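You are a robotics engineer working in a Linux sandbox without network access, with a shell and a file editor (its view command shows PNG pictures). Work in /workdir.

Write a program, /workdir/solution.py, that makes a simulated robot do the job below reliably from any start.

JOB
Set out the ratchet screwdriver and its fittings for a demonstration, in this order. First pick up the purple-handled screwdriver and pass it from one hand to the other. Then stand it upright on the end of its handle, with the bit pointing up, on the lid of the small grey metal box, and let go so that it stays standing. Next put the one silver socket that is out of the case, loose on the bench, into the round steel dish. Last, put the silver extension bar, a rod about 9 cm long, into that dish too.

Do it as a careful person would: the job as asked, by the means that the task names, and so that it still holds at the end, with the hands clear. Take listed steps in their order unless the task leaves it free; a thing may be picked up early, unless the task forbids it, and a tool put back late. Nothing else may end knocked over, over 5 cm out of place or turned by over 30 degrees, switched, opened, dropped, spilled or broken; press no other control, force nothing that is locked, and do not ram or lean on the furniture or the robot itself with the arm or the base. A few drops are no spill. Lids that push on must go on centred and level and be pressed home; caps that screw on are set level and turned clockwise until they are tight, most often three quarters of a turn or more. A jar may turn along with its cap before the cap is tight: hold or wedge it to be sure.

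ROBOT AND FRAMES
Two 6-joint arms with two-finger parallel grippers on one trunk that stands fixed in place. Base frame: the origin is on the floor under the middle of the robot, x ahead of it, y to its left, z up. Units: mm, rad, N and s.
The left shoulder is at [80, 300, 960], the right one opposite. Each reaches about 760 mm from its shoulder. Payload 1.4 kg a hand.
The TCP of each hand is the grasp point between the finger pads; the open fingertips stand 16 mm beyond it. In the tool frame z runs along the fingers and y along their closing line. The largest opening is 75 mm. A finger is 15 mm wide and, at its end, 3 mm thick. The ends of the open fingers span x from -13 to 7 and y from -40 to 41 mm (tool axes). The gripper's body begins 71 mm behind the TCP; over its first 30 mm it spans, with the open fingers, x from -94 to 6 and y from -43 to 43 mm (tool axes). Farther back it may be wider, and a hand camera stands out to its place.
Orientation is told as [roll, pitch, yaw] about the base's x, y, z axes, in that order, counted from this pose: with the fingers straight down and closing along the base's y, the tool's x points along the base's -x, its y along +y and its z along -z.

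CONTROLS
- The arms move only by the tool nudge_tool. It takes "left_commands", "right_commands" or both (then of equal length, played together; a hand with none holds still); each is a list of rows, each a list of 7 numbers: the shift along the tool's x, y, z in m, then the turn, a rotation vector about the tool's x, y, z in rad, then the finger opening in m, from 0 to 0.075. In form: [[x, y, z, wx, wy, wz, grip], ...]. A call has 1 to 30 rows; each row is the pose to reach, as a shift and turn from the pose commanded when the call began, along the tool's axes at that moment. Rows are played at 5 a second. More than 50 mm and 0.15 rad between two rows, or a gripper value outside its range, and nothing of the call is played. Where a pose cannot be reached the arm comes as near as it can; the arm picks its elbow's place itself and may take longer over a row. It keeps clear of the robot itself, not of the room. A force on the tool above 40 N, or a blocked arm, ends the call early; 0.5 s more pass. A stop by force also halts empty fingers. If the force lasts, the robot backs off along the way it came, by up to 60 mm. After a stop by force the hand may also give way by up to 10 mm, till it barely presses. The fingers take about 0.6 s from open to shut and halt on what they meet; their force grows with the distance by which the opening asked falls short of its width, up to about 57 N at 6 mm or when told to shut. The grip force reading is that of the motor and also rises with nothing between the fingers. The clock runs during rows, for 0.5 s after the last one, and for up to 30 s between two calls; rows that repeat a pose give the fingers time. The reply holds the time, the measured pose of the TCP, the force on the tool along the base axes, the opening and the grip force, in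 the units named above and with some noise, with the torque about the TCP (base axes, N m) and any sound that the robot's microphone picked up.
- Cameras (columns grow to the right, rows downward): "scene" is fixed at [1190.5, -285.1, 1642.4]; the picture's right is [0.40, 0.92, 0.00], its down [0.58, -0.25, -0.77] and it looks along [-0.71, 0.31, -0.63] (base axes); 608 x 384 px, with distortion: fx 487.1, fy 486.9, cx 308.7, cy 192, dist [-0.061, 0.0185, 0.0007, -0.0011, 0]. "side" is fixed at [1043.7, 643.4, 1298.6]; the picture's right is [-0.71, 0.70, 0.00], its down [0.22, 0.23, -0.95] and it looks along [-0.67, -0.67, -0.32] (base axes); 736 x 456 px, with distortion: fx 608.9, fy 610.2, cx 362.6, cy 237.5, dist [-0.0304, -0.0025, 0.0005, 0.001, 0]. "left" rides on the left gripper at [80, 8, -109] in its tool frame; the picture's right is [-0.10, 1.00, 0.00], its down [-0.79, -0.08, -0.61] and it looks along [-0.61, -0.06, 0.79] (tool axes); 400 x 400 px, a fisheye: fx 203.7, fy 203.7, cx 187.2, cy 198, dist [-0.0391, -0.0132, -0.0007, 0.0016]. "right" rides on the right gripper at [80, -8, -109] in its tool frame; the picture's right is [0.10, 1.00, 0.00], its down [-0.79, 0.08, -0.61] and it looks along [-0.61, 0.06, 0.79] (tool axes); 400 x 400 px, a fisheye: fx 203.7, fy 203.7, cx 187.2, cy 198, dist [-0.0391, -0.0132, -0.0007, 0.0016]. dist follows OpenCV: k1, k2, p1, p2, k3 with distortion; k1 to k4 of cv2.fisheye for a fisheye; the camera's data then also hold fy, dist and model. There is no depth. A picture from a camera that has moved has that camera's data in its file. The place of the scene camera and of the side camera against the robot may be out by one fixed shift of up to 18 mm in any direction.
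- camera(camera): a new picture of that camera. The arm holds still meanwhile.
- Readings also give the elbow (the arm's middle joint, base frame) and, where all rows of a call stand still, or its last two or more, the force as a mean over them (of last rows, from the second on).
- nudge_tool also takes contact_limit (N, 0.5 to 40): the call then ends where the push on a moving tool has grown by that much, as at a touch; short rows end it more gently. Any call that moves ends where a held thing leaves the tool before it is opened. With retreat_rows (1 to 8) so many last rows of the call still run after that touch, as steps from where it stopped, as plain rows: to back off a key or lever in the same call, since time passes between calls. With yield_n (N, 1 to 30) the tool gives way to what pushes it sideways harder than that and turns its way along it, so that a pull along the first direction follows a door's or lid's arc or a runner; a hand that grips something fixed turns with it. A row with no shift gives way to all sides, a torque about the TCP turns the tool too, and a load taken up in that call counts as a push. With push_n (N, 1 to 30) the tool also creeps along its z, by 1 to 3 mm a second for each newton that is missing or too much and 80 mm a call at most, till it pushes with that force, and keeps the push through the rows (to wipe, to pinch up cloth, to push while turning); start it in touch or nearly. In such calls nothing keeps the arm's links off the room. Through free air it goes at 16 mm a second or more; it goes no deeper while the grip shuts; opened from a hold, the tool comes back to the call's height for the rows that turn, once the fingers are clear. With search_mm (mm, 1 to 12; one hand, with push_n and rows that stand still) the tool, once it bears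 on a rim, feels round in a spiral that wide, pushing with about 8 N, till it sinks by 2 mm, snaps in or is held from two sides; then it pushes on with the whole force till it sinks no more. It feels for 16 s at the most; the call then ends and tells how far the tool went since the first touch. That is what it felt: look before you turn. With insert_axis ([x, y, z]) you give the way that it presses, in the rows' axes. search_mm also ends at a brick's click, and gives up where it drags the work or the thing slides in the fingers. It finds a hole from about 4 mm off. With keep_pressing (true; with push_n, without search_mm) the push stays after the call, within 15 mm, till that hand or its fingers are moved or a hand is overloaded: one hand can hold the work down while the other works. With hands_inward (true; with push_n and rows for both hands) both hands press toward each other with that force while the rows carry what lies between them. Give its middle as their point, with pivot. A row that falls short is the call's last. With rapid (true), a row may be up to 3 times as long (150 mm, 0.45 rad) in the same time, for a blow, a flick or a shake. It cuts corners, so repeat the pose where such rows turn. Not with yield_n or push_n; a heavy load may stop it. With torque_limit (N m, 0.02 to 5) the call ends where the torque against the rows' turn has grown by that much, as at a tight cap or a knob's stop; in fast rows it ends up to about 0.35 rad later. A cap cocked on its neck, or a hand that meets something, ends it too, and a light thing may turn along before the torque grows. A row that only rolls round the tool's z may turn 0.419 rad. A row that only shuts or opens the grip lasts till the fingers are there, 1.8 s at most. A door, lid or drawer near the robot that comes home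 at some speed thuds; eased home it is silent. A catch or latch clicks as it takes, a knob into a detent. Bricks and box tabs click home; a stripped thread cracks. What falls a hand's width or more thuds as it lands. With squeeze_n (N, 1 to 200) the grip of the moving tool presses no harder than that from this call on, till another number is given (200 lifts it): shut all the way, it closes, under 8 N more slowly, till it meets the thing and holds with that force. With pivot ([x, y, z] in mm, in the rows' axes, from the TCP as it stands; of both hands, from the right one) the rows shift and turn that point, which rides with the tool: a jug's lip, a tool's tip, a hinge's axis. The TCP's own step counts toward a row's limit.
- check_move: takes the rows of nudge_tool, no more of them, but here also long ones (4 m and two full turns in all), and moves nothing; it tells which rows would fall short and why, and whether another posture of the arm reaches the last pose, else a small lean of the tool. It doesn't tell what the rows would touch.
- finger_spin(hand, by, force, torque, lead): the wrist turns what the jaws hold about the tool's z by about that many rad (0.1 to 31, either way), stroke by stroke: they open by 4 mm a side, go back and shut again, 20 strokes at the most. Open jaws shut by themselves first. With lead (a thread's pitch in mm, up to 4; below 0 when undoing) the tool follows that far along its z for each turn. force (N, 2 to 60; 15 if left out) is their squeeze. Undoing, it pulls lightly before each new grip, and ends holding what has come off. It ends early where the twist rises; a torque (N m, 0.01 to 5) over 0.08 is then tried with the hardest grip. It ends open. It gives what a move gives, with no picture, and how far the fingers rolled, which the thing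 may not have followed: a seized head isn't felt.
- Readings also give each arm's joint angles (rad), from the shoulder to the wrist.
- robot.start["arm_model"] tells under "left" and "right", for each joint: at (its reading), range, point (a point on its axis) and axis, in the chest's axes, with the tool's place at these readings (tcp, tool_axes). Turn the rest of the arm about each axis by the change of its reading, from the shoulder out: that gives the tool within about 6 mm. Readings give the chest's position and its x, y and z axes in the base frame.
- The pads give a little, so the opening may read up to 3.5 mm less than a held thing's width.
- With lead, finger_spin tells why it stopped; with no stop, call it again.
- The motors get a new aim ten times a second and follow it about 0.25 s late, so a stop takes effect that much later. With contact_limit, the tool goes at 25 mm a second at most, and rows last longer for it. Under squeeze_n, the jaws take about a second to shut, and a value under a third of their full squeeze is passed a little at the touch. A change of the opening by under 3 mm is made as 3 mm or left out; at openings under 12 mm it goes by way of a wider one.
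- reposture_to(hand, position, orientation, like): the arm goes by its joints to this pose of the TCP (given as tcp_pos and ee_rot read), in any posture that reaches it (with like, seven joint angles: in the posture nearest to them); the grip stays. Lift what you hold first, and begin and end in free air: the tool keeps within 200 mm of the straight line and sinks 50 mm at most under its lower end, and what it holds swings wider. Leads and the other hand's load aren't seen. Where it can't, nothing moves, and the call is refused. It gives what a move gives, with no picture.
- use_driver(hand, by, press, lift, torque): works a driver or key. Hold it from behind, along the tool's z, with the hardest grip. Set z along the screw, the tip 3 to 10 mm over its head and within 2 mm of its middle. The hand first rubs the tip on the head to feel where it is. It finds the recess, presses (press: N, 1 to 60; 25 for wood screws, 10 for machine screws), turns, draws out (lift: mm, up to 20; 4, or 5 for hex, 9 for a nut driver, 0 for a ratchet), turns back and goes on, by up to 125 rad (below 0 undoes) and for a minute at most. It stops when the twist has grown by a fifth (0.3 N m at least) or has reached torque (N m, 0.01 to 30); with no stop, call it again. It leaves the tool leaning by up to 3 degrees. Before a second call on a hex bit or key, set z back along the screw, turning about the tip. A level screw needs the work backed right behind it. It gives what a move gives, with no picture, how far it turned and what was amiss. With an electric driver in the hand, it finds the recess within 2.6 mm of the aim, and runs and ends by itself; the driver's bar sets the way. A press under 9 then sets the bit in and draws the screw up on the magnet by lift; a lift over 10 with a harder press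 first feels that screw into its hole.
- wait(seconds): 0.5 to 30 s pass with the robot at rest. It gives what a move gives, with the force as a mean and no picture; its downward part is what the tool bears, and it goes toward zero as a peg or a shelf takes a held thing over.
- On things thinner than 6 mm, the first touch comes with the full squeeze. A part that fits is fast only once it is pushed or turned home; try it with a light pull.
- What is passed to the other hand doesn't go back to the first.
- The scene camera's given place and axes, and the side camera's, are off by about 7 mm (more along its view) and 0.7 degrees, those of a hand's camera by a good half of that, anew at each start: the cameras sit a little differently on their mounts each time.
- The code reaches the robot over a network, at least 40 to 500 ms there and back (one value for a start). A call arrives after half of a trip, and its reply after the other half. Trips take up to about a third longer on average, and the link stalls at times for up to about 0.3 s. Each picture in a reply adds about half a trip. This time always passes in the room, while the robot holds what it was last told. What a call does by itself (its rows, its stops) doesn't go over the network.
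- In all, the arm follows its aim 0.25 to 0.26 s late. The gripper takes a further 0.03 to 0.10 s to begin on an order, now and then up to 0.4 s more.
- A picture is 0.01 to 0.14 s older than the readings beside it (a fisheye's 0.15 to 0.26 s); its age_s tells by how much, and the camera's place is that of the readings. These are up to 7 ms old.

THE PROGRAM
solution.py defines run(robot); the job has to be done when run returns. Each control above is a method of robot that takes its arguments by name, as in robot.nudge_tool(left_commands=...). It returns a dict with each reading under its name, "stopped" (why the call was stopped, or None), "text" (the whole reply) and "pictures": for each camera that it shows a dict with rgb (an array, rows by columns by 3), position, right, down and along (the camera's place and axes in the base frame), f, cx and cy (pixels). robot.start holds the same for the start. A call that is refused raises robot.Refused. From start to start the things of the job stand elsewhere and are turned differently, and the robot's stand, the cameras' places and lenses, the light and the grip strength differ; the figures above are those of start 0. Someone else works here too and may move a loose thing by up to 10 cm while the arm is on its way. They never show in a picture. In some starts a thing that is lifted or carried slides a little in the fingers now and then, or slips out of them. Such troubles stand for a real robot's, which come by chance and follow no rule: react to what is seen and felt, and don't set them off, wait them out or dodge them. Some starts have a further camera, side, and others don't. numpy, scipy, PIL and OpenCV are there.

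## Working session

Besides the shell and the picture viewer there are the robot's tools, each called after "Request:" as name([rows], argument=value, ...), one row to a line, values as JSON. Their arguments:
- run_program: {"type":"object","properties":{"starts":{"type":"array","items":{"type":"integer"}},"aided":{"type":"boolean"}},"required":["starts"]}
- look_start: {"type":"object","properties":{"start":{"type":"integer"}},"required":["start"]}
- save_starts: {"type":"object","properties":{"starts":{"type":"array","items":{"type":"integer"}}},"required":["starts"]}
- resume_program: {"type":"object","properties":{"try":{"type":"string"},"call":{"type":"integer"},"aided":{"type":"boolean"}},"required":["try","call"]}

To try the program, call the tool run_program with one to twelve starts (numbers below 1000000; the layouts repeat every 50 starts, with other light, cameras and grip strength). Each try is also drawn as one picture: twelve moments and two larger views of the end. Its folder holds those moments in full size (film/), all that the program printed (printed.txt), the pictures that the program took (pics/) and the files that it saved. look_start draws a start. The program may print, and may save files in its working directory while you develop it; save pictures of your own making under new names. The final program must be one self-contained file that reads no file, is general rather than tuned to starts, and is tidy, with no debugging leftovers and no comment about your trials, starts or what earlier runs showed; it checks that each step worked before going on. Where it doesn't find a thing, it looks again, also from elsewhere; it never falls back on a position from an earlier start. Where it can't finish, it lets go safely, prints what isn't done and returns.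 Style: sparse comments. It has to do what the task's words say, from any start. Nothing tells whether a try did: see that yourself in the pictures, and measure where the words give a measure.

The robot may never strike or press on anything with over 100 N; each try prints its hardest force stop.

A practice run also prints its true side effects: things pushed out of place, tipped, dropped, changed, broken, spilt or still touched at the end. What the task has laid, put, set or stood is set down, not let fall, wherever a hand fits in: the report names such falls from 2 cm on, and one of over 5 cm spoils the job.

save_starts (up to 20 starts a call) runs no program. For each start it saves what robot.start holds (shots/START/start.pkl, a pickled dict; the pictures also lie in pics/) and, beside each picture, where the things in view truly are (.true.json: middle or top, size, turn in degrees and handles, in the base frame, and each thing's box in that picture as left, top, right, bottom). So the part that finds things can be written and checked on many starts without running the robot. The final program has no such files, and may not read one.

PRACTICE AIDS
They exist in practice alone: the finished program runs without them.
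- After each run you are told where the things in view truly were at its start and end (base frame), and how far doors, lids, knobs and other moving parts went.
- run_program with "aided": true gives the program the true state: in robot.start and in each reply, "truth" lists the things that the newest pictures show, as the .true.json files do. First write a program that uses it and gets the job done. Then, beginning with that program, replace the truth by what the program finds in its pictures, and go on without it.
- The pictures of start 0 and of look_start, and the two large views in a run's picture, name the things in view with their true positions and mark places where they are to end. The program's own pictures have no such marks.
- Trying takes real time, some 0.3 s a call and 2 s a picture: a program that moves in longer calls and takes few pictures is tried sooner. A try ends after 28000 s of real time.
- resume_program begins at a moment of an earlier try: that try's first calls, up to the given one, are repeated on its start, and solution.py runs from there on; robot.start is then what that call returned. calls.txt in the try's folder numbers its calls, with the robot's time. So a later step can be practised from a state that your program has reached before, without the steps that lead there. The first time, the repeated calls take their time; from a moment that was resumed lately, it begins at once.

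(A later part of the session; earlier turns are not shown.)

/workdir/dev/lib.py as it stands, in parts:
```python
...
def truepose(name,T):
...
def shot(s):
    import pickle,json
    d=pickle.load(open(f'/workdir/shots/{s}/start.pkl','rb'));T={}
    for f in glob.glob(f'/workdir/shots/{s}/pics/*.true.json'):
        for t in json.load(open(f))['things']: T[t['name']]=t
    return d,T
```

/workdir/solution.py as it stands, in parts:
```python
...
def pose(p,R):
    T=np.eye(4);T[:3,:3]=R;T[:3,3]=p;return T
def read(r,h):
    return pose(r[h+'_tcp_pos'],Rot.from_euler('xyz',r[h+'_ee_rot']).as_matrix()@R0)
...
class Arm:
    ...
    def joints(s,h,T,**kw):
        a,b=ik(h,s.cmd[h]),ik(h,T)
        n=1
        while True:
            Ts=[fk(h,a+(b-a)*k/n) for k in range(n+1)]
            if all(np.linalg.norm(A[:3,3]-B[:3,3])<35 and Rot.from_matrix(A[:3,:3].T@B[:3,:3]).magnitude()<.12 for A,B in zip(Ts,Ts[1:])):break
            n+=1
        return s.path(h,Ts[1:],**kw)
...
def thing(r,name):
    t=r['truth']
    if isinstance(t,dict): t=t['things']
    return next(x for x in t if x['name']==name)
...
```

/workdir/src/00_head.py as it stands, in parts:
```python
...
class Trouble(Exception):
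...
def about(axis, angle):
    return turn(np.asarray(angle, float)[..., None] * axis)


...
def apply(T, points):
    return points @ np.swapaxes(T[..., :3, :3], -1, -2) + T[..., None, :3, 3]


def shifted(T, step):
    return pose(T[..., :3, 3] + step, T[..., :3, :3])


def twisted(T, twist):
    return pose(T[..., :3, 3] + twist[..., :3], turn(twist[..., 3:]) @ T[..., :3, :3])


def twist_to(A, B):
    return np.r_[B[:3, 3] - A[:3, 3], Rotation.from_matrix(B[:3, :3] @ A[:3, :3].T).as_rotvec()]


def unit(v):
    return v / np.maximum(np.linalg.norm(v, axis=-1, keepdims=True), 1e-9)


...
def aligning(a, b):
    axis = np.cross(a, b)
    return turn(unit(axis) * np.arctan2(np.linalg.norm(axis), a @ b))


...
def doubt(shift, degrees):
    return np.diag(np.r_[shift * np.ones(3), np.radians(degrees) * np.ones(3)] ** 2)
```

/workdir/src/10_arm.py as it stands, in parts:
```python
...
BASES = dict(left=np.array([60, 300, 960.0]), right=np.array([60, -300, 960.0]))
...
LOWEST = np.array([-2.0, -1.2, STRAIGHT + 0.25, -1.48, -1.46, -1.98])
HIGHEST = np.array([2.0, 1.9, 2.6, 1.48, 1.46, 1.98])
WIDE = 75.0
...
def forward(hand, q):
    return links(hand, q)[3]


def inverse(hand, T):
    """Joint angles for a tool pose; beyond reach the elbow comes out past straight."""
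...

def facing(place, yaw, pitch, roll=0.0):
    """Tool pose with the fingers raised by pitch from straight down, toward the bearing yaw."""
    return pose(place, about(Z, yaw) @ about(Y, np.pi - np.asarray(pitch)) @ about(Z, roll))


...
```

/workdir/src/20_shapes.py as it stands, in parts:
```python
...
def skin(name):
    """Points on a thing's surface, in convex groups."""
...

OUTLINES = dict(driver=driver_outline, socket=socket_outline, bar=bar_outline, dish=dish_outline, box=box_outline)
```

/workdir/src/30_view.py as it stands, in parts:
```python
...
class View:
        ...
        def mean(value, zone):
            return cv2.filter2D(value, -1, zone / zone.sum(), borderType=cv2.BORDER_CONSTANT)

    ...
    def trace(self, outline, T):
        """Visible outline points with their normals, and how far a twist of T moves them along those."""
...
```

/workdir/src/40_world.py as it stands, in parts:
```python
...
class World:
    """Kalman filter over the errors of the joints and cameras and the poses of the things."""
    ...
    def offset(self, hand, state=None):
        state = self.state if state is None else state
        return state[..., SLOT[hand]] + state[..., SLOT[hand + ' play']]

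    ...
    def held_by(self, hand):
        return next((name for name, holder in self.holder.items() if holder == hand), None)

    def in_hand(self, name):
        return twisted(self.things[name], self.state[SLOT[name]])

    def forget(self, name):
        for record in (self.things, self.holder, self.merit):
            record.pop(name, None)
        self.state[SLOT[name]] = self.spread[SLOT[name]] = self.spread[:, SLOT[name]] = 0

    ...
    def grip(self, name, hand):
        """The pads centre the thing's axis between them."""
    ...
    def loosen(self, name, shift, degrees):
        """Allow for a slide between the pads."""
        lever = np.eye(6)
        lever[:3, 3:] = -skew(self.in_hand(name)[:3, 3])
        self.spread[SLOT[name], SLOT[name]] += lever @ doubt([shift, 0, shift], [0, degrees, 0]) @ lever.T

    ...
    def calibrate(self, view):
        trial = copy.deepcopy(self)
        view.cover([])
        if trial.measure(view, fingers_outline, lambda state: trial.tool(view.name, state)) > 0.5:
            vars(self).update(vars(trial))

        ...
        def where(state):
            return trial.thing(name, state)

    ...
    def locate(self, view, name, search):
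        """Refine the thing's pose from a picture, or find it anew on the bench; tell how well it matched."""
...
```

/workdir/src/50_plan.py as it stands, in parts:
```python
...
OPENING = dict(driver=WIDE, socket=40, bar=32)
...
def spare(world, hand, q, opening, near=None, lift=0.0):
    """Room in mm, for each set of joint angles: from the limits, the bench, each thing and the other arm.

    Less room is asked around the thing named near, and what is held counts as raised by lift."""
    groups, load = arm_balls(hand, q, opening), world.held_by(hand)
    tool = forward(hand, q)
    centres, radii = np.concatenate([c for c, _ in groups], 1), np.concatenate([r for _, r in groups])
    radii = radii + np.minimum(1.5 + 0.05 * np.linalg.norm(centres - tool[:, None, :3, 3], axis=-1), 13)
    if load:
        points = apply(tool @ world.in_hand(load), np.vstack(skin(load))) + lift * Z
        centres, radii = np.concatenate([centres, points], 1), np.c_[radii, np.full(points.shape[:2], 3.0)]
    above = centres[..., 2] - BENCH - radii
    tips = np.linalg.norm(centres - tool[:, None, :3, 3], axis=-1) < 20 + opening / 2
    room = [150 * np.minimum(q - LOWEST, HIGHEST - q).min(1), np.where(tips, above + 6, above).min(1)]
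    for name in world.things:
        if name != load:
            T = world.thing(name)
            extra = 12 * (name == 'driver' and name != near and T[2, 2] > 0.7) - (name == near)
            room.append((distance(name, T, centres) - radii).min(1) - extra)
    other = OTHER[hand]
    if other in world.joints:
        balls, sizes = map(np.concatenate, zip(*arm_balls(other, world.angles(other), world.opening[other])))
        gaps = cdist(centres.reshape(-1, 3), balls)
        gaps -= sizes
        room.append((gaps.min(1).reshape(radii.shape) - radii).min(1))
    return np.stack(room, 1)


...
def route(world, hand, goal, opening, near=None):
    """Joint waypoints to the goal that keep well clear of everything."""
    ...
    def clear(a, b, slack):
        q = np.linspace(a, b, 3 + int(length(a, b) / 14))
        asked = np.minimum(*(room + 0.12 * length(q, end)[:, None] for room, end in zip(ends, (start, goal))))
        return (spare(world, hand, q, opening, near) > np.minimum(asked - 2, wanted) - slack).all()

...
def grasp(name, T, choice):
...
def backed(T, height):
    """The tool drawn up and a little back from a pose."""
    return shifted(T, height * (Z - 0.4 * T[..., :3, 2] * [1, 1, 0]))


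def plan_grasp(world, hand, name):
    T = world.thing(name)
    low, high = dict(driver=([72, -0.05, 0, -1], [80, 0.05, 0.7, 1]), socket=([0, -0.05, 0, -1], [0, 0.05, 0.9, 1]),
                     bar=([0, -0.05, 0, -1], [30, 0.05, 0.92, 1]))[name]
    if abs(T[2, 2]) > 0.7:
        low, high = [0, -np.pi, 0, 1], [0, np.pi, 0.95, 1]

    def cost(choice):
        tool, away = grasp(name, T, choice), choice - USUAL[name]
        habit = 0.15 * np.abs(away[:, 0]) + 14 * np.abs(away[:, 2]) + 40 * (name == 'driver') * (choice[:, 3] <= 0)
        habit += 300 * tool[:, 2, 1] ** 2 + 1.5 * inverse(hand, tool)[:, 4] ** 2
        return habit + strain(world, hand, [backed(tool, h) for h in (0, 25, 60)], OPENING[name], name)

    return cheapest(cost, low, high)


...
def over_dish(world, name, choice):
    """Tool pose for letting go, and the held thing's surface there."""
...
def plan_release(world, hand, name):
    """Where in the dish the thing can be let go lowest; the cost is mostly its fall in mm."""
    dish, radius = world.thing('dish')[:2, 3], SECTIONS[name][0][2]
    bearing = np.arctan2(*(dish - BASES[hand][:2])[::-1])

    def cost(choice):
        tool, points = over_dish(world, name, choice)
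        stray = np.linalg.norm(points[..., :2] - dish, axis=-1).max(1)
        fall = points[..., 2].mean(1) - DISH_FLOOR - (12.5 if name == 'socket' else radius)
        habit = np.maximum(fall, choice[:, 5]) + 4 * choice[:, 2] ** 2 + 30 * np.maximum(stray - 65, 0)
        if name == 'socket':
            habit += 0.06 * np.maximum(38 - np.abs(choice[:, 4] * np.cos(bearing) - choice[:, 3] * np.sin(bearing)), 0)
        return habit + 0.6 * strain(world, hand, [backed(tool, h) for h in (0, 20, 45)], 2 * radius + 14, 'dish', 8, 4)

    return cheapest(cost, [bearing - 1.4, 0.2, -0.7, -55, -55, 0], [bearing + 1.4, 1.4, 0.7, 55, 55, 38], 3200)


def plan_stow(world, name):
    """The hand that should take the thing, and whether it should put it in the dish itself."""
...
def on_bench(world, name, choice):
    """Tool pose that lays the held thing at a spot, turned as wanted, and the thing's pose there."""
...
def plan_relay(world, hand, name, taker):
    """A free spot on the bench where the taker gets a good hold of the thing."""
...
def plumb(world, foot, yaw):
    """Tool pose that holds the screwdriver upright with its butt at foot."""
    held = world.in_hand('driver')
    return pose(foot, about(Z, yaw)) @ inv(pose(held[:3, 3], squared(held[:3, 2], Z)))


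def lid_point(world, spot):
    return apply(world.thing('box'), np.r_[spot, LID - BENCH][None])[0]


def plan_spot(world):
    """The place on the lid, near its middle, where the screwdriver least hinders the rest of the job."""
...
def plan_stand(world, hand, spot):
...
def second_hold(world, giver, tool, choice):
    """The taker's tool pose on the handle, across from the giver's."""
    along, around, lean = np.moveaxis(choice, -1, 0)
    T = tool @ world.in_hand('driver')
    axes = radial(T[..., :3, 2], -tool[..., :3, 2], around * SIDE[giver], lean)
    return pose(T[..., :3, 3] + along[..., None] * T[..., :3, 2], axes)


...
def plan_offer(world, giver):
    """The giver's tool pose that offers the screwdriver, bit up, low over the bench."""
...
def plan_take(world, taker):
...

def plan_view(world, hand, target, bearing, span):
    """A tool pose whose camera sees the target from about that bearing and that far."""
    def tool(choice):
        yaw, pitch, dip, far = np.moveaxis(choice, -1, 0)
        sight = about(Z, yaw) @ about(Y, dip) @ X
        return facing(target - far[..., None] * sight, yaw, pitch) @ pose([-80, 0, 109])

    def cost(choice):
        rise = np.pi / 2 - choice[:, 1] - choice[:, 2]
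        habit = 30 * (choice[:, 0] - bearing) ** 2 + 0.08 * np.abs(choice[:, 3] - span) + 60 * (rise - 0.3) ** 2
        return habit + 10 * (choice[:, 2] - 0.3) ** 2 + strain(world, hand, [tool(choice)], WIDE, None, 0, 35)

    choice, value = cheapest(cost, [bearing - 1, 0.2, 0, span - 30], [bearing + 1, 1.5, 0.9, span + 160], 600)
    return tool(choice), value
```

```bash
cd /workdir; python3 - <<'E'
import pickle
L=pickle.load(open('runs/004_start4/log.pkl','rb'))
for tag,r,c in L[:8]:
    print(tag,[k for k in r]); print(r['text'][:1500]); print()
    if tag!='move':
        for n,p in r['pictures'].items(): print({k:v for k,v in p.items() if k!='rgb'})
        print(r['truth'][:3])
        break
E
```

```text
move ['stopped', 'text', 'time', 'left_tcp_pos', 'left_ee_rot', 'left_wrist_force', 'left_moment', 'left_grip_width', 'left_grip_force', 'left_joint angles', 'left_elbow', 'right_tcp_pos', 'right_ee_rot', 'right_wrist_force', 'right_moment', 'right_grip_width', 'right_grip_force', 'right_joint angles', 'right_elbow', "left joints allow a turn about the tool's z of", 'chest position', 'chest axes', 'truth', 'pictures']
time: 1.8
left_tcp_pos: [295.8, 299.6, 1015.3]
left_ee_rot: [-0.005, 0.011, -0.004]
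left_wrist_force: [-2.0, -0.1, -3.6]
left_moment: [0.02, -0.06, 0.02]
left_grip_width: 74.9
left_grip_force: 0.0
left_joint angles: [-0.002, 0.045, 0.0, 1.641, 1.466, 1.566, -0.005]
left_elbow: [91.9, 300.1, 1224.0]
right_tcp_pos: [302.8, -298.4, 884.9]
right_ee_rot: [0.005, 0.012, 0.011]
right_wrist_force: [-0.2, 0.8, -0.5]
right_moment: [0.03, 0.0, 0.0]
right_grip_width: 74.9
right_grip_force: 0.1
right_joint angles: [0.005, 0.14, 0.0, 2.066, 0.948, 1.566, -0.005]
right_elbow: [116.7, -300.0, 1221.0]
left joints allow a turn about the tool's z of: [2.094, -2.094]
chest position: [0.0, -0.2, 959.9]
chest axes: [[1.0, 0.0, 0.0], [0.0, 1.0, 0.0], [0.0, 0.0, 1.0]]

move ['stopped', 'text', 'time', 'left_tcp_pos', 'left_ee_rot', 'left_wrist_force', 'left_moment', 'left_grip_width', 'left_grip_force', 'left_joint angles', 'left_elbow', 'right_tcp_pos', 'right_ee_rot', 'right_wrist_force', 'right_moment', 'right_grip_width', 'right_grip_force', 'right_joint angles', 'right_elbow', "right joints allow a turn about the tool's z of", 'chest position', 'chest axes', 'truth', 'pictures']
time: 3.8
left_tcp_pos: [295.9, 299.4, 1015.5]
left_ee_rot: [-0.005, 0.011, -0.004]
left_wrist_force: [0.2, 0.2, -2.5]
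left_moment: [-0.02, 0.0, -0.02]
left_grip_width: 74.9
left_grip_force: 0.1
left_joint angles: [-0.002, 0.045, 0.0, 1.639, 1.466, 1.566, -0.003]
left_elbow: [91.9, 300.1, 1224.0]
right_tcp_pos: [292.1, -298.6, 1015.9]
right_ee_rot: [0.005, 0.025, 0.011]
right_wrist_force: [-3.2, 0.9, -3.8]
right_moment: [-0.01, -0.09, -0.02]
right_grip_width: 74.9
right_grip_force: 0.1
right_joint angles: [0.003, 0.044, 0.0, 1.642, 1.48, 1.566, -0.007]
right_elbow: [92.2, -300.1, 1223.9]
right joints allow a turn about the tool's z of: [2.094, -2.094]
chest position: [0.0, -0.2, 959.9]
chest axes: [[1.0, 0.0, 0.0], [0.0, 1.0, 0.0], [0.0, 0.0, 1.0]]

move ['stopped', 'text', 'time', 'left_tcp_pos', 'left_ee_rot', 'left_wrist_force', 'left_moment', 'left_grip_width', 'left_grip_force', 'left_joint angles', 'left_elbow', 'right_tcp_pos', 'right_ee_rot', 'right_wrist_force', 'right_moment', 'right_grip_width', 'right_grip_force', 'right_joint angles', 'right_elbow', "right joints allow a turn about the tool's z of", 'chest position', 'chest axes', 'truth', 'pictures']
time: 5.7
left_tcp_pos: [296.0, 299.5, 1015.6]
left_ee_rot: [-0.005, 0.009, -0.004]
left_wrist_force: [-0.5, 0.9, -1.2]
left_moment: [0.02, -0.02, 0.0]
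left_grip_width: 74.9
left_grip_force: 0.0
left_joint angles: [-0.002, 0.045, 0.0, 1.639, 1.466, 1.566, -0.003]
left_elbow: [91.9, 300.1, 1224.0]
right_tcp_pos: [450.8, -299.4, 997.2]
right_ee_rot: [0.0, -0.278, 0.005]
right_wrist_force: [-4.1, 0.0, -1.1]
right_moment: [0.0, 0.12, 0.03]
right_grip_width: 74.9
right_grip_force: 0.0
right_joint angles: [0.002, 0.379, 0.0, 1.292, 1.192, 1.569, -0.003]
right_elbow: [178.0, -300.2, 1205.1]
right joints allow a turn about the tool's z of: [2.094, -2.094]
chest position: [0.0, -0.2, 959.9]
chest axes: [[1.0, 0.0, 0.0], [0.0, 1.0, 0.0], [0.0, 0.0, 1.0]]

cam right  ['stopped', 'text', 'taken', 'truth', 'pictures']
taken

{'position': array([ 343.4, -307. , 1080.4]), 'right': array([-0.0962,  0.995 , -0.0269]), 'down': array([0.5881, 0.0787, 0.8049]), 'along': array([ 0.803 ,  0.0615, -0.5928]), 'f': 203.7, 'cx': 187.2, 'cy': 198.0, 'fy': 203.7, 'dist': array([-0.0391, -0.0132, -0.0007,  0.0016]), 'model': 'fisheye', 'age_s': 0.229}
[{'name': 'ratchet screwdriver', 'centre': [452.0, -300.0, 916.0], 'size': [35.0, 34.0, 107.0], 'yaw': -90.0, 'tilt': 88, 'foot_top_z': [897.0, 934.0]}, {'name': 'box cover plate', 'centre': [480.0, 200.0, 941.0], 'size': [120.0, 80.0, 3.0], 'yaw': -90.0, 'tilt': 0, 'foot_top_z': [940.0, 943.0]}, {'name': 'thirteen millimetre socket', 'centre': [475.0, -76.0, 912.0], 'size': [18.0, 18.0, 25.0], 'yaw': 133.0, 'tilt': 0, 'foot_top_z': [900.0, 925.0]}]
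```

```bash
cd /workdir; cat > src/60_rig.py <<'E'

# ---------------------------------------------------------------- moving and looking

WIDTHS = dict(driver=(25, 36), socket=(13.5, 27), bar=(5.5, 13.5))


class Rig:
    def __init__(self, robot):
        self.robot, self.world = robot, World()
        self.world.read(robot.start)
        self.fixed = [name for name in robot.start['pictures'] if name not in HANDS]
        self.aim = {hand: forward(hand, self.world.joints[hand]) for hand in HANDS}
        self.lag = {hand: np.zeros(6) for hand in HANDS}
        self.jaws = dict.fromkeys(HANDS, WIDE)
        self.adrift = set(HANDS)
        self.reply = robot.start

    def note(self, hand, reply):
        self.reply = reply
        self.world.read(reply)
        halted = reply['stopped'] or ('out of reach' in reply['text'] and 'out of reach')
        if halted:
            self.aim[hand] = forward(hand, self.world.joints[hand] + 0.5 * self.lag[hand])
            self.adrift.add(hand)
        self.lag[hand] = np.clip(inverse(hand, self.aim[hand]) - self.world.joints[hand], -0.07, 0.07)
        for name, holder in list(self.world.holder.items()):
            if self.jaws[holder] == 0 and self.world.opening[holder] < WIDTHS[name][0] - 2:
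                self.world.forget(name)
                raise Trouble(f'the {name} has left the {holder} hand')
        if halted:
            raise Trouble(f'the {hand} arm was halted: {halted}')

    def play(self, hand, poses):
        poses = np.concatenate([poses, poses[-1:], poses[-1:]])
        for batch in np.array_split(poses, np.ceil(len(poses) / 30)):
            steps = inv(self.aim[hand]) @ batch
            rows = np.c_[steps[:, :3, 3] / 1000, Rotation.from_matrix(steps[:, :3, :3]).as_rotvec(),
                         np.full(len(batch), self.jaws[hand] / 1000)]
            reply = self.robot.nudge_tool(**{hand + '_commands': rows.tolist()})
            self.aim[hand] = batch[-1]
            self.note(hand, reply)

    def command(self, hand, angles):
        """The joint angles to ask for, so that the arm truly comes to rest at these."""
        asked = angles - self.world.offset(hand) + self.lag[hand]
        return np.clip(asked, LOWEST - [0.06, 0.06, 0.2, 0.06, 0.06, 0.08], HIGHEST + 0.06)

    def travel(self, hand, tool, near=None):
        """Go to a tool pose round whatever is in the way."""
        way = route(self.world, hand, inverse(hand, tool), self.world.opening[hand], near)
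        stops = [inverse(hand, self.aim[hand])] + [self.command(hand, q) for q in way]
        fine = forward(hand, np.vstack([np.linspace(a, b, 200) for a, b in zip(stops, stops[1:])]))
        steps = inv(fine[:-1]) @ fine[1:]
        effort = np.maximum(np.linalg.norm(steps[:, :3, 3], axis=1) / 30,
                            Rotation.from_matrix(steps[:, :3, :3]).magnitude() / 0.1).cumsum()
        share = np.linspace(0, 1, 3 + int(1.25 * effort[-1]))[1:]
        share -= 0.25 * np.sin(2 * np.pi * share) / (2 * np.pi)
        self.play(hand, fine[1:][np.searchsorted(effort, share * effort[-1]).clip(max=len(effort) - 1)])

    def slide(self, hand, tool, step=14, within=np.inf):
        """Go straight to a tool pose, and correct until it is reached within so many mm."""
        for _ in range(4):
            twist = twist_to(self.aim[hand], forward(hand, self.command(hand, inverse(hand, tool))))
            count = 1 + int(max(np.linalg.norm(twist[:3]) / step, np.linalg.norm(twist[3:]) / 0.07))
            self.play(hand, twisted(self.aim[hand], np.linspace(0, twist, count + 1)[1:]))
            if apart_by(self.world.tool(hand), tool) < within:
                return

    def clasp(self, hand, opening):
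        self.jaws[hand] = opening
        self.play(hand, self.aim[hand][None])

    def realign(self, hand):
        """Make the robot's commanded pose the known one again; the hand must be in free air."""
        T = self.aim[hand]
        angles = Rotation.from_matrix(T[:3, :3] * [-1, 1, -1]).as_euler('xyz')
        try:
            reply = self.robot.reposture_to(hand=hand, position=T[:3, 3].tolist(), orientation=angles.tolist(),
                                            like=list(self.reply[hand + '_joint angles']))
        except self.robot.Refused:
            return
        self.adrift.discard(hand)
        self.note(hand, reply)

    def look(self, camera, names, search=(), picture=None):
        """Take a picture and tell which of these things it shows; those in search may be anywhere."""
        world = self.world
        view = View(camera, picture or self.robot.camera(camera=camera)['pictures'][camera])
        if not view.usable:
            return set()
        if camera in HANDS and world.opening[camera] > WIDE - 1:
            world.calibrate(view)
        return {name for name in OUTLINES if name in names and (name in search or name in world.things)
                and world.locate(view, name, name in search)}


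def apart_by(A, B):
    twist = twist_to(A, B)
    return max(np.linalg.norm(twist[:3]), 100 * np.linalg.norm(twist[3:]))

E
cat > src/70_job.py <<'E'

# ---------------------------------------------------------------- the job

PARK = {hand: facing([330, 330 * SIDE[hand], 1090], -0.35 * SIDE[hand], 0.6) for hand in HANDS}
SURVEY = [(470, 150), (620, 130), (470, 400), (650, 350), (480, -30), (400, 560)]
LANDMARKS = {'box', 'dish'}


class Job(Rig):
    def __init__(self, robot):
        super().__init__(robot)
        self.taker, self.spot, self.stowed = None, None, []

    def begin(self):
        for camera, picture in self.robot.start['pictures'].items():
            self.look(camera, OUTLINES if camera in self.fixed else (), OUTLINES, picture)
        for hand in HANDS:
            tool = self.world.tool(hand)
            self.slide(hand, shifted(tool, [-8, 0, max(1015 - tool[2, 3], 0)]), 25)
        for hand in HANDS:
            self.park(hand)
        for hand in HANDS:
            self.look(hand, OUTLINES, OUTLINES)
        for name in LANDMARKS - set(self.world.things):
            self.find(name)

    def park(self, hand):
        if apart_by(self.world.tool(hand), PARK[hand]) > 25:
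            self.travel(hand, PARK[hand])
        if hand in self.adrift:
            self.realign(hand)

    def glance(self, name):
        """Look for a thing with the fixed cameras."""
        return any([name in self.look(camera, LANDMARKS | {name}, {name}) for camera in self.fixed])

    def find(self, name):
        """Look for a thing from afar, then from one place over the bench after another."""
        if self.glance(name):
            return
        for hand in HANDS:
            self.park(hand)
        if any([name in self.look(hand, LANDMARKS | {name}, {name}) for hand in HANDS]) or self.glance(name):
            return
        self.world.forget(name)
        for x, y in SURVEY:
            for hand in HANDS:
                target = np.array([x, y * SIDE[hand], BENCH])
                tool, cost = plan_view(self.world, hand, target, bearing(hand, target), 260, 0.8)
                if cost < 100:
                    self.travel(hand, tool)
                    if name in self.look(hand, LANDMARKS | {name}, {name}):
                        return
                    self.park(hand)
        raise Trouble(f'the {name} is not to be found')

    def sight(self, hand, name):
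        """Check a thing's place with the hand's camera, and tell whether it is still where it was."""
        world = self.world
        before = world.thing(name)
        if name not in self.look(hand, LANDMARKS | {name}, {name}):
            world.forget(name)
            raise Trouble(f'the {name} is not where it was')
        after = world.thing(name)
        return np.linalg.norm(after[:3, 3] - before[:3, 3]) < 14 and after[:3, 2] @ before[:3, 2] > 0.97

    def pick(self, hand, name):
        world = self.world
        self.park(OTHER[hand])
        self.clasp(hand, OPENING[name])
        for _ in range(5):
            choice, cost = plan_grasp(world, hand, name, hand == self.taker)
            if cost >= 100:
                raise Trouble(f'the {hand} hand cannot get at the {name}')

            def hold():
                return grasp(name, world.thing(name), choice)

            self.travel(hand, backed(hold(), 60), name)
            if self.sight(hand, name):
                self.slide(hand, backed(hold(), 42), within=4)
                self.slide(hand, backed(hold(), 26), within=2.5)
                if self.sight(hand, name):
                    break
                self.slide(hand, backed(world.tool(hand), 40))
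        else:
            raise Trouble(f'the {name} does not stay in place')
        self.slide(hand, backed(hold(), 9), 8, 2)
        if not self.sight(hand, name):
            raise Trouble(f'the {name} has been moved')
        self.slide(hand, hold(), 6, 1.3)
        self.seize(hand, name)
        self.slide(hand, backed(world.tool(hand), 60), within=8)
        self.feel(hand, name)

    def seize(self, hand, name):
        self.clasp(hand, 0)
        if not WIDTHS[name][0] < self.world.opening[hand] < WIDTHS[name][1]:
            self.clasp(hand, OPENING[name])
            raise Trouble(f'the {hand} hand has missed the {name}')
        self.world.grip(name, hand)

    def feel(self, hand, name):
        """See how the thing sits in the fingers now."""
        self.world.loosen(name, 3, 5)
        return name in self.look(hand, {name})

    def release(self, hand, name, opening, rest):
        self.world.put(name, rest, doubt(3, 3))
        self.clasp(hand, opening)

    def hand_over(self, giver):
        world, taker = self.world, OTHER[giver]
        self.park(taker)
        self.clasp(taker, WIDE)
        offer, cost = plan_offer(world, giver)
        if cost >= 100:
            raise Trouble('the screwdriver cannot be offered')
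        self.travel(giver, offer)
        self.slide(giver, offer, within=4)
        self.feel(giver, 'driver')
        for camera in self.fixed:
            self.look(camera, LANDMARKS | {'driver'})
        choice, cost = plan_take(world, taker)

        def hold(back):
            return second_hold(world, giver, world.tool(giver), choice) @ pose(-back * Z)

        self.travel(taker, hold(90), 'driver')
        for back in (50, 0):
            if 'driver' not in self.look(taker, LANDMARKS | {'driver'}):
                raise Trouble(f'the {taker} hand does not see the screwdriver')
            choice, cost = plan_take(world, taker)
            if cost >= 100:
                raise Trouble(f'the {taker} hand has no room on the handle')
            self.slide(taker, hold(back), 12, 2.5)
        self.look(taker, {'driver'})
        self.slide(taker, hold(0), 6, 1.5)
        self.seize(taker, 'driver')
        self.taker = taker
        self.clasp(giver, WIDE)
        self.slide(giver, world.tool(giver) @ pose(-90 * Z))
        self.slide(taker, shifted(world.tool(taker), 15 * Z), within=6)
        self.feel(taker, 'driver')

    def stand(self, hand):
        world, other = self.world, OTHER[hand]
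        self.park(other)
        self.glance('box')
        spot = plan_spot(world)
        (yaw,), cost = plan_stand(world, hand, spot)
        if cost >= 100:
            raise Trouble('the screwdriver cannot be brought to the box')

        def upright(height):
            return plumb(world, lid_point(world, spot) + height * Z, yaw)

        self.travel(hand, upright(45), 'box')
        self.slide(hand, upright(35), within=4)
        self.feel(hand, 'driver')
        for angle, height in ((0.5, 16), (1.57, 5)):
            tool, cost = plan_view(world, other, lid_point(world, spot) + 90 * Z, yaw + angle * SIDE[hand], 240, 0.3)
            if cost < 100:
                self.travel(other, tool)
            for camera in (other, *self.fixed):
                self.look(camera, LANDMARKS | {'driver'}, {'box'})
            self.slide(hand, upright(height), 6, 1.2)
        self.feel(hand, 'driver')
        self.look(other, LANDMARKS | {'driver'})
        self.slide(hand, upright(2), 3, 0.8)
        self.look(other, LANDMARKS | {'driver'})
        self.slide(hand, upright(-1.5), 2, 1.2)
        self.look(other, LANDMARKS | {'driver'})
        T = world.thing('driver')
        self.release(hand, 'driver', WIDE, pose([*T[:2, 3], LID], aligning(T[:3, 2], Z) @ T[:3, :3]))
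        self.slide(hand, world.tool(hand) @ pose(-75 * Z), 10)
        if not any(['driver' in self.look(camera, {'driver'}) for camera in HANDS]):
            world.forget('driver')
            raise Trouble('the screwdriver has not stayed standing')

    def set_driver(self):
        world = self.world
        if 'driver' not in world.holder:
            self.find('driver')
            self.pick(self.taker or 'right', 'driver')
        if world.holder['driver'] != self.taker:
            self.hand_over(world.holder['driver'])
        self.stand(self.taker)

    def relay(self, hand, name):
        """Lay the thing down where the other hand can take it."""
        world = self.world
        choice, cost = plan_relay(world, hand, name, OTHER[hand])
        if cost >= 100:
            raise Trouble(f'there is no free place for the {name}')
        tool, rest = on_bench(world, name, choice)
        self.travel(hand, backed(tool, 60))
        self.slide(hand, backed(tool, 20), within=3)
        self.slide(hand, tool, 5, 1.5)
        self.release(hand, name, OPENING[name], rest)
        self.slide(hand, backed(world.tool(hand), 60))
        self.look(hand, {name}, {name})

    def deliver(self, hand, name):
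        world = self.world
        self.glance('dish')
        for _ in range(4):
            choice, cost = plan_release(world, hand, name)
            if cost >= 100:
                raise Trouble(f'the {hand} hand cannot reach the dish')
            self.travel(hand, backed(over_dish(world, name, choice)[0], 50), 'dish')
            self.feel(hand, name)
            if self.sight(hand, 'dish'):
                break
        choice, cost = plan_release(world, hand, name)
        self.slide(hand, backed(over_dish(world, name, choice)[0], 20), 10, 3)
        self.sight(hand, 'dish')
        self.slide(hand, over_dish(world, name, choice)[0], 5, 1.5)
        self.release(hand, name, world.opening[hand] + 14, world.thing(name))
        self.slide(hand, backed(world.tool(hand), 55), 10)
        self.look(hand, LANDMARKS | {name})

    def stow(self, name):
        world = self.world
        for _ in range(3):
            hand = world.holder.get(name)
            if not hand:
                self.find(name)
                cost, hand, direct = plan_stow(world, name)
                if not hand:
                    world.forget(name)
                    raise Trouble(f'neither hand can get at the {name}')
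                self.pick(hand, name)
            if direct:
                return self.deliver(hand, name)
            self.relay(hand, name)

    def recover(self):
        """Draw empty hands up and clear."""
        for hand in HANDS:
            tool = self.world.tool(hand)
            if not self.world.held_by(hand):
                self.clasp(hand, max(self.jaws[hand], 32))
                if tool[2, 3] < 970:
                    self.slide(hand, backed(tool, 970 - tool[2, 3]))
                self.park(hand)

    def persist(self, step, *arguments):
        for attempt in range(5):
            try:
                if attempt:
                    self.recover()
                return step(*arguments)
            except (Trouble, self.robot.Refused) as trouble:
                print(f'Trouble: {trouble}.')
        raise Trouble('it fails again and again')


def run(robot):
    job = Job(robot)
    try:
        job.begin()
        job.persist(job.set_driver)
        job.persist(job.stow, 'socket')
        job.persist(job.stow, 'bar')
        job.recover()
    except Trouble as trouble:
        print(f'Not done: {trouble}.')
E
python3 - <<'E'
import re
p='/workdir/src/50_plan.py';s=open(p).read()
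s=s.replace("def plan_grasp(world, hand, name):","def plan_grasp(world, hand, name, to_stand=False):")
s=s.replace("""def plan_view(world, hand, target, bearing, span):
    \"\"\"A tool pose whose camera sees the target from about that bearing and that far.\"\"\"""","""def plan_view(world, hand, target, heading, span, slope):
    \"\"\"A tool pose whose camera sees the target on about that heading and slope, from about that far.\"\"\"""")
s=s.replace("30 * (choice[:, 0] - bearing) ** 2","30 * (choice[:, 0] - heading) ** 2").replace("10 * (choice[:, 2] - 0.3) ** 2","10 * (choice[:, 2] - slope) ** 2")
s=s.replace("[bearing - 1, 0.2, 0, span - 30], [bearing + 1, 1.5, 0.9, span + 160]","[heading - 1, 0.2, slope - 0.3, span - 30], [heading + 1, 1.5, slope + 0.6, span + 160]")
s=s.replace("""    bearing = np.arctan2(*(dish - BASES[hand][:2])[::-1])
""","""    heading = bearing(hand, dish)
""").replace("np.cos(bearing) - choice[:, 3] * np.sin(bearing)","np.cos(heading) - choice[:, 3] * np.sin(heading)").replace("[bearing - 1.4, 0.2, -0.7, -55, -55, 0], [bearing + 1.4,","[heading - 1.4, 0.2, -0.7, -55, -55, 0], [heading + 1.4,")
open(p,'w').write(s)
p='/workdir/src/10_arm.py';s=open(p).read()
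s=s.replace("def facing(","""def bearing(hand, point):
    return np.arctan2(point[1] - BASES[hand][1], point[0] - BASES[hand][0])


def facing(""")
open(p,'w').write(s)
p='/workdir/src/20_shapes.py';s=open(p).read()
s=s.replace("OUTLINES = dict(driver=driver_outline, socket=socket_outline, bar=bar_outline, dish=dish_outline, box=box_outline)","OUTLINES = dict(box=box_outline, dish=dish_outline, driver=driver_outline, bar=bar_outline, socket=socket_outline)")
open(p,'w').write(s)
E
cat > dev/debug.py <<'E'


# ================= dev-only logging =================
import pickle, time, traceback
np.set_printoptions(precision=1, suppress=True, linewidth=200)
_NAMES={'box':'die-cast box','dish':'steel parts dish','socket':'thirteen millimetre socket','bar':'extension bar','driver':'ratchet screwdriver'}
def _truepose(name,T):
    n=_NAMES[name]
    if n not in T: return None
    t=T[n];c=np.array(t['centre'])
    if name=='box': return pose([*c[:2],900],about(Z,np.radians(t['yaw'])))
    if name=='dish': return pose([*c[:2],900])
    if name=='socket': return pose([*c[:2],np.mean(t['foot_top_z'])])
    if name=='bar': return pose(c)
    if 'cross-head bit' in T: d=unit(np.array(T['cross-head bit']['centre'])-c)
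    elif 'ratchet collar' in T: d=unit(np.array(T['ratchet collar']['axis']))
    else: return None
    return pose(c-53.5*d,aligning(Z,d))
class _Spy:
    def __init__(s,robot):
        s.r=robot;s.start=robot.start;s.Refused=robot.Refused;s.log=[('start',{},dict(robot.start))];s.truth={t['name']:t for t in robot.start.get('truth',[])};s.t=0
    def __getattr__(s,name):
        def call(**kw):
            try: r=getattr(s.r,name)(**kw)
            except s.Refused as e:
                print('   REFUSED',name,e);s.log.append((name,kw,str(e)));raise
            s.log.append((name,kw,dict(r)));s.t=r.get('time',s.t)
            if name=='camera': s.truth={t['name']:t for t in r.get('truth',[])}
            extra=[l for l in r['text'].split('\n') if l and not l.startswith(('time','left_','right_','chest','left joints','right joints','taken'))]
            if extra or r['stopped']: print('   TEXT',r['stopped'],extra)
            return r
        return call
_depth=[0]
def _trace(cls,name):
    f=getattr(cls,name)
    def g(self,*a,**k):
        print(' '*_depth[0]+f'[{len(self.robot.log)-1} t{self.robot.t:.0f}] {name}',*[x for x in a if isinstance(x,str)])
        _depth[0]+=1
        try: return f(self,*a,**k)
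        finally: _depth[0]-=1
    setattr(cls,name,g)
for _n,_f in list(vars(Job).items()):
    if callable(_f) and _n not in('__init__','persist','sight','feel','park','glance'): _trace(Job,_n)
def _wrapmove(name):
    f=getattr(Rig,name)
    def g(self,hand,tool,*a,**k):
        n=len(self.robot.log);r=f(self,hand,tool,*a,**k);e=twist_to(tool,self.world.tool(hand))
        print(' '*_depth[0]+f'. {name} {hand} x{len(self.robot.log)-n} to',tool[:3,3].round(),'err',e[:3],np.degrees(e[3:]),'lag',np.degrees(self.lag[hand]),'w',self.world.opening[hand],'F',np.array(self.reply[hand+'_wrist_force']).round());return r
    setattr(Rig,name,g)
_wrapmove('travel');_wrapmove('slide')
_clasp=Rig.clasp
def _g(self,hand,opening):
    _clasp(self,hand,opening);print(' '*_depth[0]+f'. clasp {hand} {opening:.0f} -> {self.world.opening[hand]}')
Rig.clasp=_g
_locate=World.locate;_seen={}
def _loc(self,view,name,search):
    m=_locate(self,view,name,search);_seen[name]=m;return m
World.locate=_loc
_look=Rig.look
def _g(self,camera,names,*a,**k):
    _seen.clear();t0=time.process_time();r=_look(self,camera,names,*a,**k);line=' '*_depth[0]+f'o {len(self.robot.log)-1} {camera}'
    for n,m in _seen.items():
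        line+=f' | {n} {m:.2f}'
        if n in self.world.things:
            T=self.world.thing(n);U=_truepose(n,self.robot.truth)
            if U is None: line+=' @'+str(T[:3,3].round())
            else: line+=' '+str(T[:3,3]-U[:3,3])
            if n=='driver' and T[2,2]>.9: line+=' tilt'+str(np.degrees(T[:2,2]))+(' true'+str(np.degrees(U[:2,2]))+' z%.1f'%U[2,3] if U is not None else '')
    print(line,'%.1fs'%(time.process_time()-t0));self.robot.worlds.append((len(self.robot.log)-1,camera,copy.deepcopy(vars(self.world))));return r
Rig.look=_g
def _wrapplan(name):
    f=globals()[name]
    def g(*a,**k):
        _depth[0]+=100
        try: r=f(*a,**k)
        finally: _depth[0]-=100
        if _depth[0]<100:
            with np.printoptions(precision=2): print(' '*_depth[0]+f'* {name}',*[(x[:3,3] if np.shape(x)==(4,4) else round(x,1) if isinstance(x,float) else x) for x in r])
        return r
    globals()[name]=g
for _n in [n for n in globals() if n.startswith('plan_')]: _wrapplan(_n)
_run=run
def run(robot):
    spy=_Spy(robot);spy.worlds=[]
    import io,contextlib,sys
    buf=io.StringIO();real=sys.stdout
    try:
        with contextlib.redirect_stdout(buf):
            try: _run(spy)
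            except Exception: print('CRASH',traceback.format_exc())
    finally:
        text=buf.getvalue();open('trace.txt','w').write(text)
        print('\n'.join(l for l in text.split('\n') if l.startswith(('Trouble','Not done','CRASH')) or 'TEXT' in l)[:900]);print('calls',len(spy.log),'t',spy.t)
        if not getattr(robot,'replay',False): pickle.dump((spy.log,spy.worlds),open('log.pkl','wb'))
E
cat > dev/build.sh <<'E'
#!/bin/bash
cd /workdir
if [ "$1" = final ]; then cat src/*.py > solution.py; else cat src/*.py dev/debug.py > solution.py; fi
python3 -c "import ast;ast.parse(open('/workdir/solution.py').read())" && wc -l solution.py
E
chmod +x dev/build.sh; dev/build.sh
```

```text
1432 solution.py
```

Request:
run_program(starts=[4], aided=true)

```text
start 4: the program ran to its end; ended at 8 s after 2 calls; force stops 0; side effects: none; picture: runs/007_start4/film.png
truly, at the start (base frame, mm): ratchet screwdriver middle [452.0, -300.0, 916.0], turned -90.0 degrees; box cover plate middle [480.0, 200.0, 941.0], turned -90.0 degrees; thirteen millimetre socket middle [475.0, -76.0, 912.0], turned 133.0 degrees; steel parts dish middle [768.0, 136.0, 921.0], turned -175.0 degrees; extension bar middle [624.0, -19.0, 906.0], turned -90.0 degrees; die-cast box middle [480.0, 200.0, 920.0], turned -90.0 degrees; ratchet collar middle [513.0, -300.0, 917.0], turned to -0.0 degrees (shut -24.0, open 24.0); back cover screw middle [508.0, 152.0, 941.0], turned -90.0 degrees; magnetic bit holder middle [560.0, -300.0, 919.0], turned to -0.0 degrees (shut 0.0, open 360.0); cross-head bit middle [606.0, -300.0, 920.0], turned -90.0 degrees
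truly, at the end (base frame, mm): ratchet screwdriver middle [452.0, -300.0, 916.0], turned -90.0 degrees; box cover plate middle [480.0, 200.0, 941.0], turned -90.0 degrees; thirteen millimetre socket middle [475.0, -76.0, 912.0], turned 133.0 degrees; steel parts dish middle [768.0, 136.0, 921.0], turned -175.0 degrees; extension bar middle [624.0, -19.0, 906.0], turned -90.0 degrees; die-cast box middle [480.0, 200.0, 920.0], turned -90.0 degrees; ratchet collar middle [513.0, -300.0, 917.0], turned to -0.0 degrees (shut -24.0, open 24.0); back cover screw middle [508.0, 152.0, 941.0], turned -90.0 degrees; magnetic bit holder middle [560.0, -300.0, 919.0], turned to -0.0 degrees (shut 0.0, open 360.0); cross-head bit middle [606.0, -300.0, 920.0], turned -90.0 degrees
truly, parts that move: ratchet collar turns from -24 (shut) to 24 (open) degrees: -0 at the start, -0 to -0 on the way, -0 at the end; magnetic bit holder turns from 0 (shut) to 360 (open) degrees: -0 at the start, -0 to -0 on the way, -0 at the end
Not done: the left arm has no clear way.
calls 3 t 8.0
```

```bash
cd /workdir; cat runs/007_start4/trace.txt; cat > dev/replay.py <<'E'
import pickle,sys,glob
class Done(BaseException): pass
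class Fake:
    replay=True
    class Refused(Exception): pass
    def __init__(s,run):
        s.log=pickle.load(open(glob.glob(f'/workdir/runs/{run}*')[0]+'/log.pkl','rb'))[0];s.start=s.log[0][2];s.i=0
    def __getattr__(s,name):
        def call(**kw):
            s.i+=1
            if s.i>=len(s.log) or s.log[s.i][0]!=name: raise Done(f'replay ends at {s.i}')
            r=s.log[s.i][2]
            if isinstance(r,str): raise s.Refused(r)
            return r
        return call
def world_at(run,index,World):
    """world after the last look at or before index, with the readings up to index"""
    log,worlds=pickle.load(open(glob.glob(f'/workdir/runs/{run}*')[0]+'/log.pkl','rb'))
    i,c,v=[x for x in worlds if x[0]<=index][-1];w=World();vars(w).update(v)
    for n,kw,r in log[i+1:index+1]:
        if not isinstance(r,str) and 'time' in r: w.read(r)
    return w,log
E
python3 - <<'E'
exec(open('dev/lib.py').read())
import replay
w,log=replay.world_at('007',2,World)
for h in HANDS:
    print(w.angles(h),inverse(h,PARK[h]),spare(w,h,np.array([w.angles(h),inverse(h,PARK[h])]),75))
print({n:w.thing(n)[:3,3] for n in w.things})
E
```

```text
[0 t0] begin
 o 0 scene | box 0.66 [-18.2  -9.6  -0. ] | dish 0.74 [-17.9  -9.8   0. ] | driver 0.55 [-23.2 -13.6  -0.1] | bar 0.59 [-21.7  -9.6  -0.2] | socket 0.60 [-19.1 -11.2  -0. ] 2.2s
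 o 0 right 0.0s
 o 0 left 0.0s
 o 0 side | box 0.63 [-16.6  -6.6  -0. ] | dish 0.74 [-16.8  -5.1   0.1] | driver 0.34 [-15.6  -7.6   0.1] | bar 0.52 [-16.   -7.   -0.1] | socket 0.57 [-15.4  -7.3  -0.4] 0.7s
 . slide left x1 to [ 299.  299. 1015.] err [-0.5 -0.4 -3.7] [ 0.   0.8 -0.1] lag [ 0.1 -0.5 -0.4  0.2  0.   0. ] w 74.9 F [-0.  0. -2.]
 . slide right x1 to [ 295. -298. 1015.] err [-0.6 -0.2 -4.4] [-0.   0.6 -0.1] lag [ 0.1 -0.3 -0.8  0.5 -0.  -0.1] w 74.9 F [ 1.  1. -2.]
Not done: the left arm has no clear way.Traceback (most recent call last):
  File "<stdin>", line 3, in <module>
  File "/workdir/dev/replay.py", line 18, in world_at
    log,worlds=pickle.load(open(glob.glob(f'/workdir/runs/{run}*')[0]+'/log.pkl','rb'))
                           ~~~~^^^^^^^^^^^^^^^^^^^^^^^^^^^^^^^^^^^^^^^^^^^^^^^^^^^^^^^
FileNotFoundError: [Errno 2] No such file or directory: '/workdir/runs/007_start4/log.pkl'
```

```bash
cd /workdir; ls runs/007_start4; sed -i "s/if not getattr(robot,'replay',False):/if type(robot).__name__!='Fake':/" dev/debug.py; python3 - <<'E'
exec(open('dev/lib.py').read())
d,T=shot(4);w=World();w.read(d)
for n in OUTLINES: w.put(n,truepose(n,T),doubt(1,1))
for h in HANDS: w.joints[h]=inverse(h,facing([298,299*SIDE[h],1011],0,0))
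for h in HANDS:
    print(w.angles(h),inverse(h,PARK[h]),spare(w,h,np.linspace(w.angles(h),inverse(h,PARK[h]),6),75))
E
```

```text
calls.txt
film
film.png
pics
printed.txt
solution.py
trace.txt
[-0.    0.04  1.66  1.44 -0.   -0.  ] [ 0.23 -0.25  1.65  1.22  0.31  0.49] [[  5.98  35.96 121.4  334.96 535.42 348.52 341.62 468.02]
 [ 12.55  35.44 139.87 346.8  546.42 363.21 355.76 473.04]
 [ 19.12  35.32 143.83 361.9  558.66 380.31 371.8  479.42]
 [ 25.69  35.16 150.72 379.86 571.77 399.29 387.26 486.93]
 [ 32.26  34.9  161.06 400.1  583.48 412.47 397.35 488.51]
 [ 38.83  34.55 174.57 407.75 594.65 423.04 409.24 485.44]]
[0.   0.04 1.66 1.44 0.   0.  ] [-0.23 -0.25  1.65  1.22 -0.31 -0.49] [[  5.98  35.96 395.02 470.31 115.93 322.32 219.2  468.02]
 [ 12.55  35.44 407.03 481.19 115.75 337.6  237.46 473.04]
 [ 19.12  35.32 420.72 494.74 119.99 355.36 256.   479.42]
 [ 25.69  35.16 435.66 510.62 129.73 375.07 264.51 486.93]
 [ 32.26  34.9  447.61 528.35 143.99 386.51 275.51 488.51]
 [ 38.83  34.55 458.74 547.36 161.72 397.1  288.8  485.44]]
```

```bash
cd /workdir; python3 - <<'E'
p='/workdir/src/50_plan.py';s=open(p).read()
s=s.replace("""    if load:
        points = apply(tool @ world.in_hand(load), np.vstack(skin(load))) + lift * Z
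        centres, radii = np.concatenate([centres, points], 1), np.c_[radii, np.full(points.shape[:2], 3.0)]
    above = centres[..., 2] - BENCH - radii
    tips = np.linalg.norm(centres - tool[:, None, :3, 3], axis=-1) < 20 + opening / 2
    room = [150 * np.minimum(q - LOWEST, HIGHEST - q).min(1), np.where(tips, above + 6, above).min(1)]
""","""    if load:
        points = apply(tool @ world.in_hand(load), np.vstack(skin(load))) + lift * Z
        centres, radii = np.concatenate([points, centres], 1), np.c_[np.full(points.shape[:2], 3.0), radii]
    tips = np.linalg.norm(centres - tool[:, None, :3, 3], axis=-1) < 20 + opening / 2
    above = (centres[..., 2] - BENCH - radii + 6 * tips)[:, :-len(groups[-1][1])]
    room = [150 * np.minimum(q - LOWEST, HIGHEST - q).min(1), above.min(1)]
""")
open(p,'w').write(s)
E
dev/build.sh
```

```text
1432 solution.py
```

Request:
run_program(starts=[4], aided=true)

```text
start 4: the program ran to its end; ended at 170 s after 66 calls; force stops 0; side effects: driver is still touched; picture: runs/008_start4/film.png
truly, at the start (base frame, mm): ratchet screwdriver middle [452.0, -300.0, 916.0], turned -90.0 degrees; box cover plate middle [480.0, 200.0, 941.0], turned -90.0 degrees; thirteen millimetre socket middle [475.0, -76.0, 912.0], turned 133.0 degrees; steel parts dish middle [768.0, 136.0, 921.0], turned -175.0 degrees; extension bar middle [624.0, -19.0, 906.0], turned -90.0 degrees; die-cast box middle [480.0, 200.0, 920.0], turned -90.0 degrees; ratchet collar middle [513.0, -300.0, 917.0], turned to -0.0 degrees (shut -24.0, open 24.0); back cover screw middle [508.0, 152.0, 941.0], turned -90.0 degrees; magnetic bit holder middle [560.0, -300.0, 919.0], turned to -0.0 degrees (shut 0.0, open 360.0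); cross-head bit middle [606.0, -300.0, 920.0], turned -90.0 degrees
truly, at the end (base frame, mm): ratchet screwdriver middle [382.0, 5.0, 1049.0], turned -7.0 degrees; box cover plate middle [480.0, 200.0, 941.0], turned -90.0 degrees; thirteen millimetre socket middle [475.0, -76.0, 912.0], turned 133.0 degrees; steel parts dish middle [768.0, 136.0, 921.0], turned -175.0 degrees; extension bar middle [624.0, -19.0, 906.0], turned -90.0 degrees; ratchet collar middle [382.0, 16.0, 1108.0], turned to -0.0 degrees (shut -24.0, open 24.0); magnetic bit holder middle [383.0, 26.0, 1155.0], turned to -0.0 degrees (shut 0.0, open 360.0); cross-head bit middle [383.0, 35.0, 1200.0], turned -7.0 degrees; back cover screw middle [508.0, 152.0, 941.0], turned -90.0 degrees; die-cast box middle [480.0, 200.0, 920.0], turned -90.0 degrees
truly, parts that move: ratchet collar turns from -24 (shut) to 24 (open) degrees: -0 at the start, -0 to -0 on the way, -0 at the end; magnetic bit holder turns from 0 (shut) to 360 (open) degrees: -0 at the start, -0 to -0 on the way, -0 at the end; clear bit cover turns from 0 (shut) to 200 (open) degrees: 200 at the start, 200 to 200 on the way, 200 at the end
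Trouble: the screwdriver cannot be brought to the box.
Trouble: the screwdriver cannot be brought to the box.
Trouble: the screwdriver cannot be brought to the box.
Trouble: the screwdriver cannot be brought to the box.
Trouble: the screwdriver cannot be brought to the box.
Not done: it fails again and again.
calls 67 t 168.5
```

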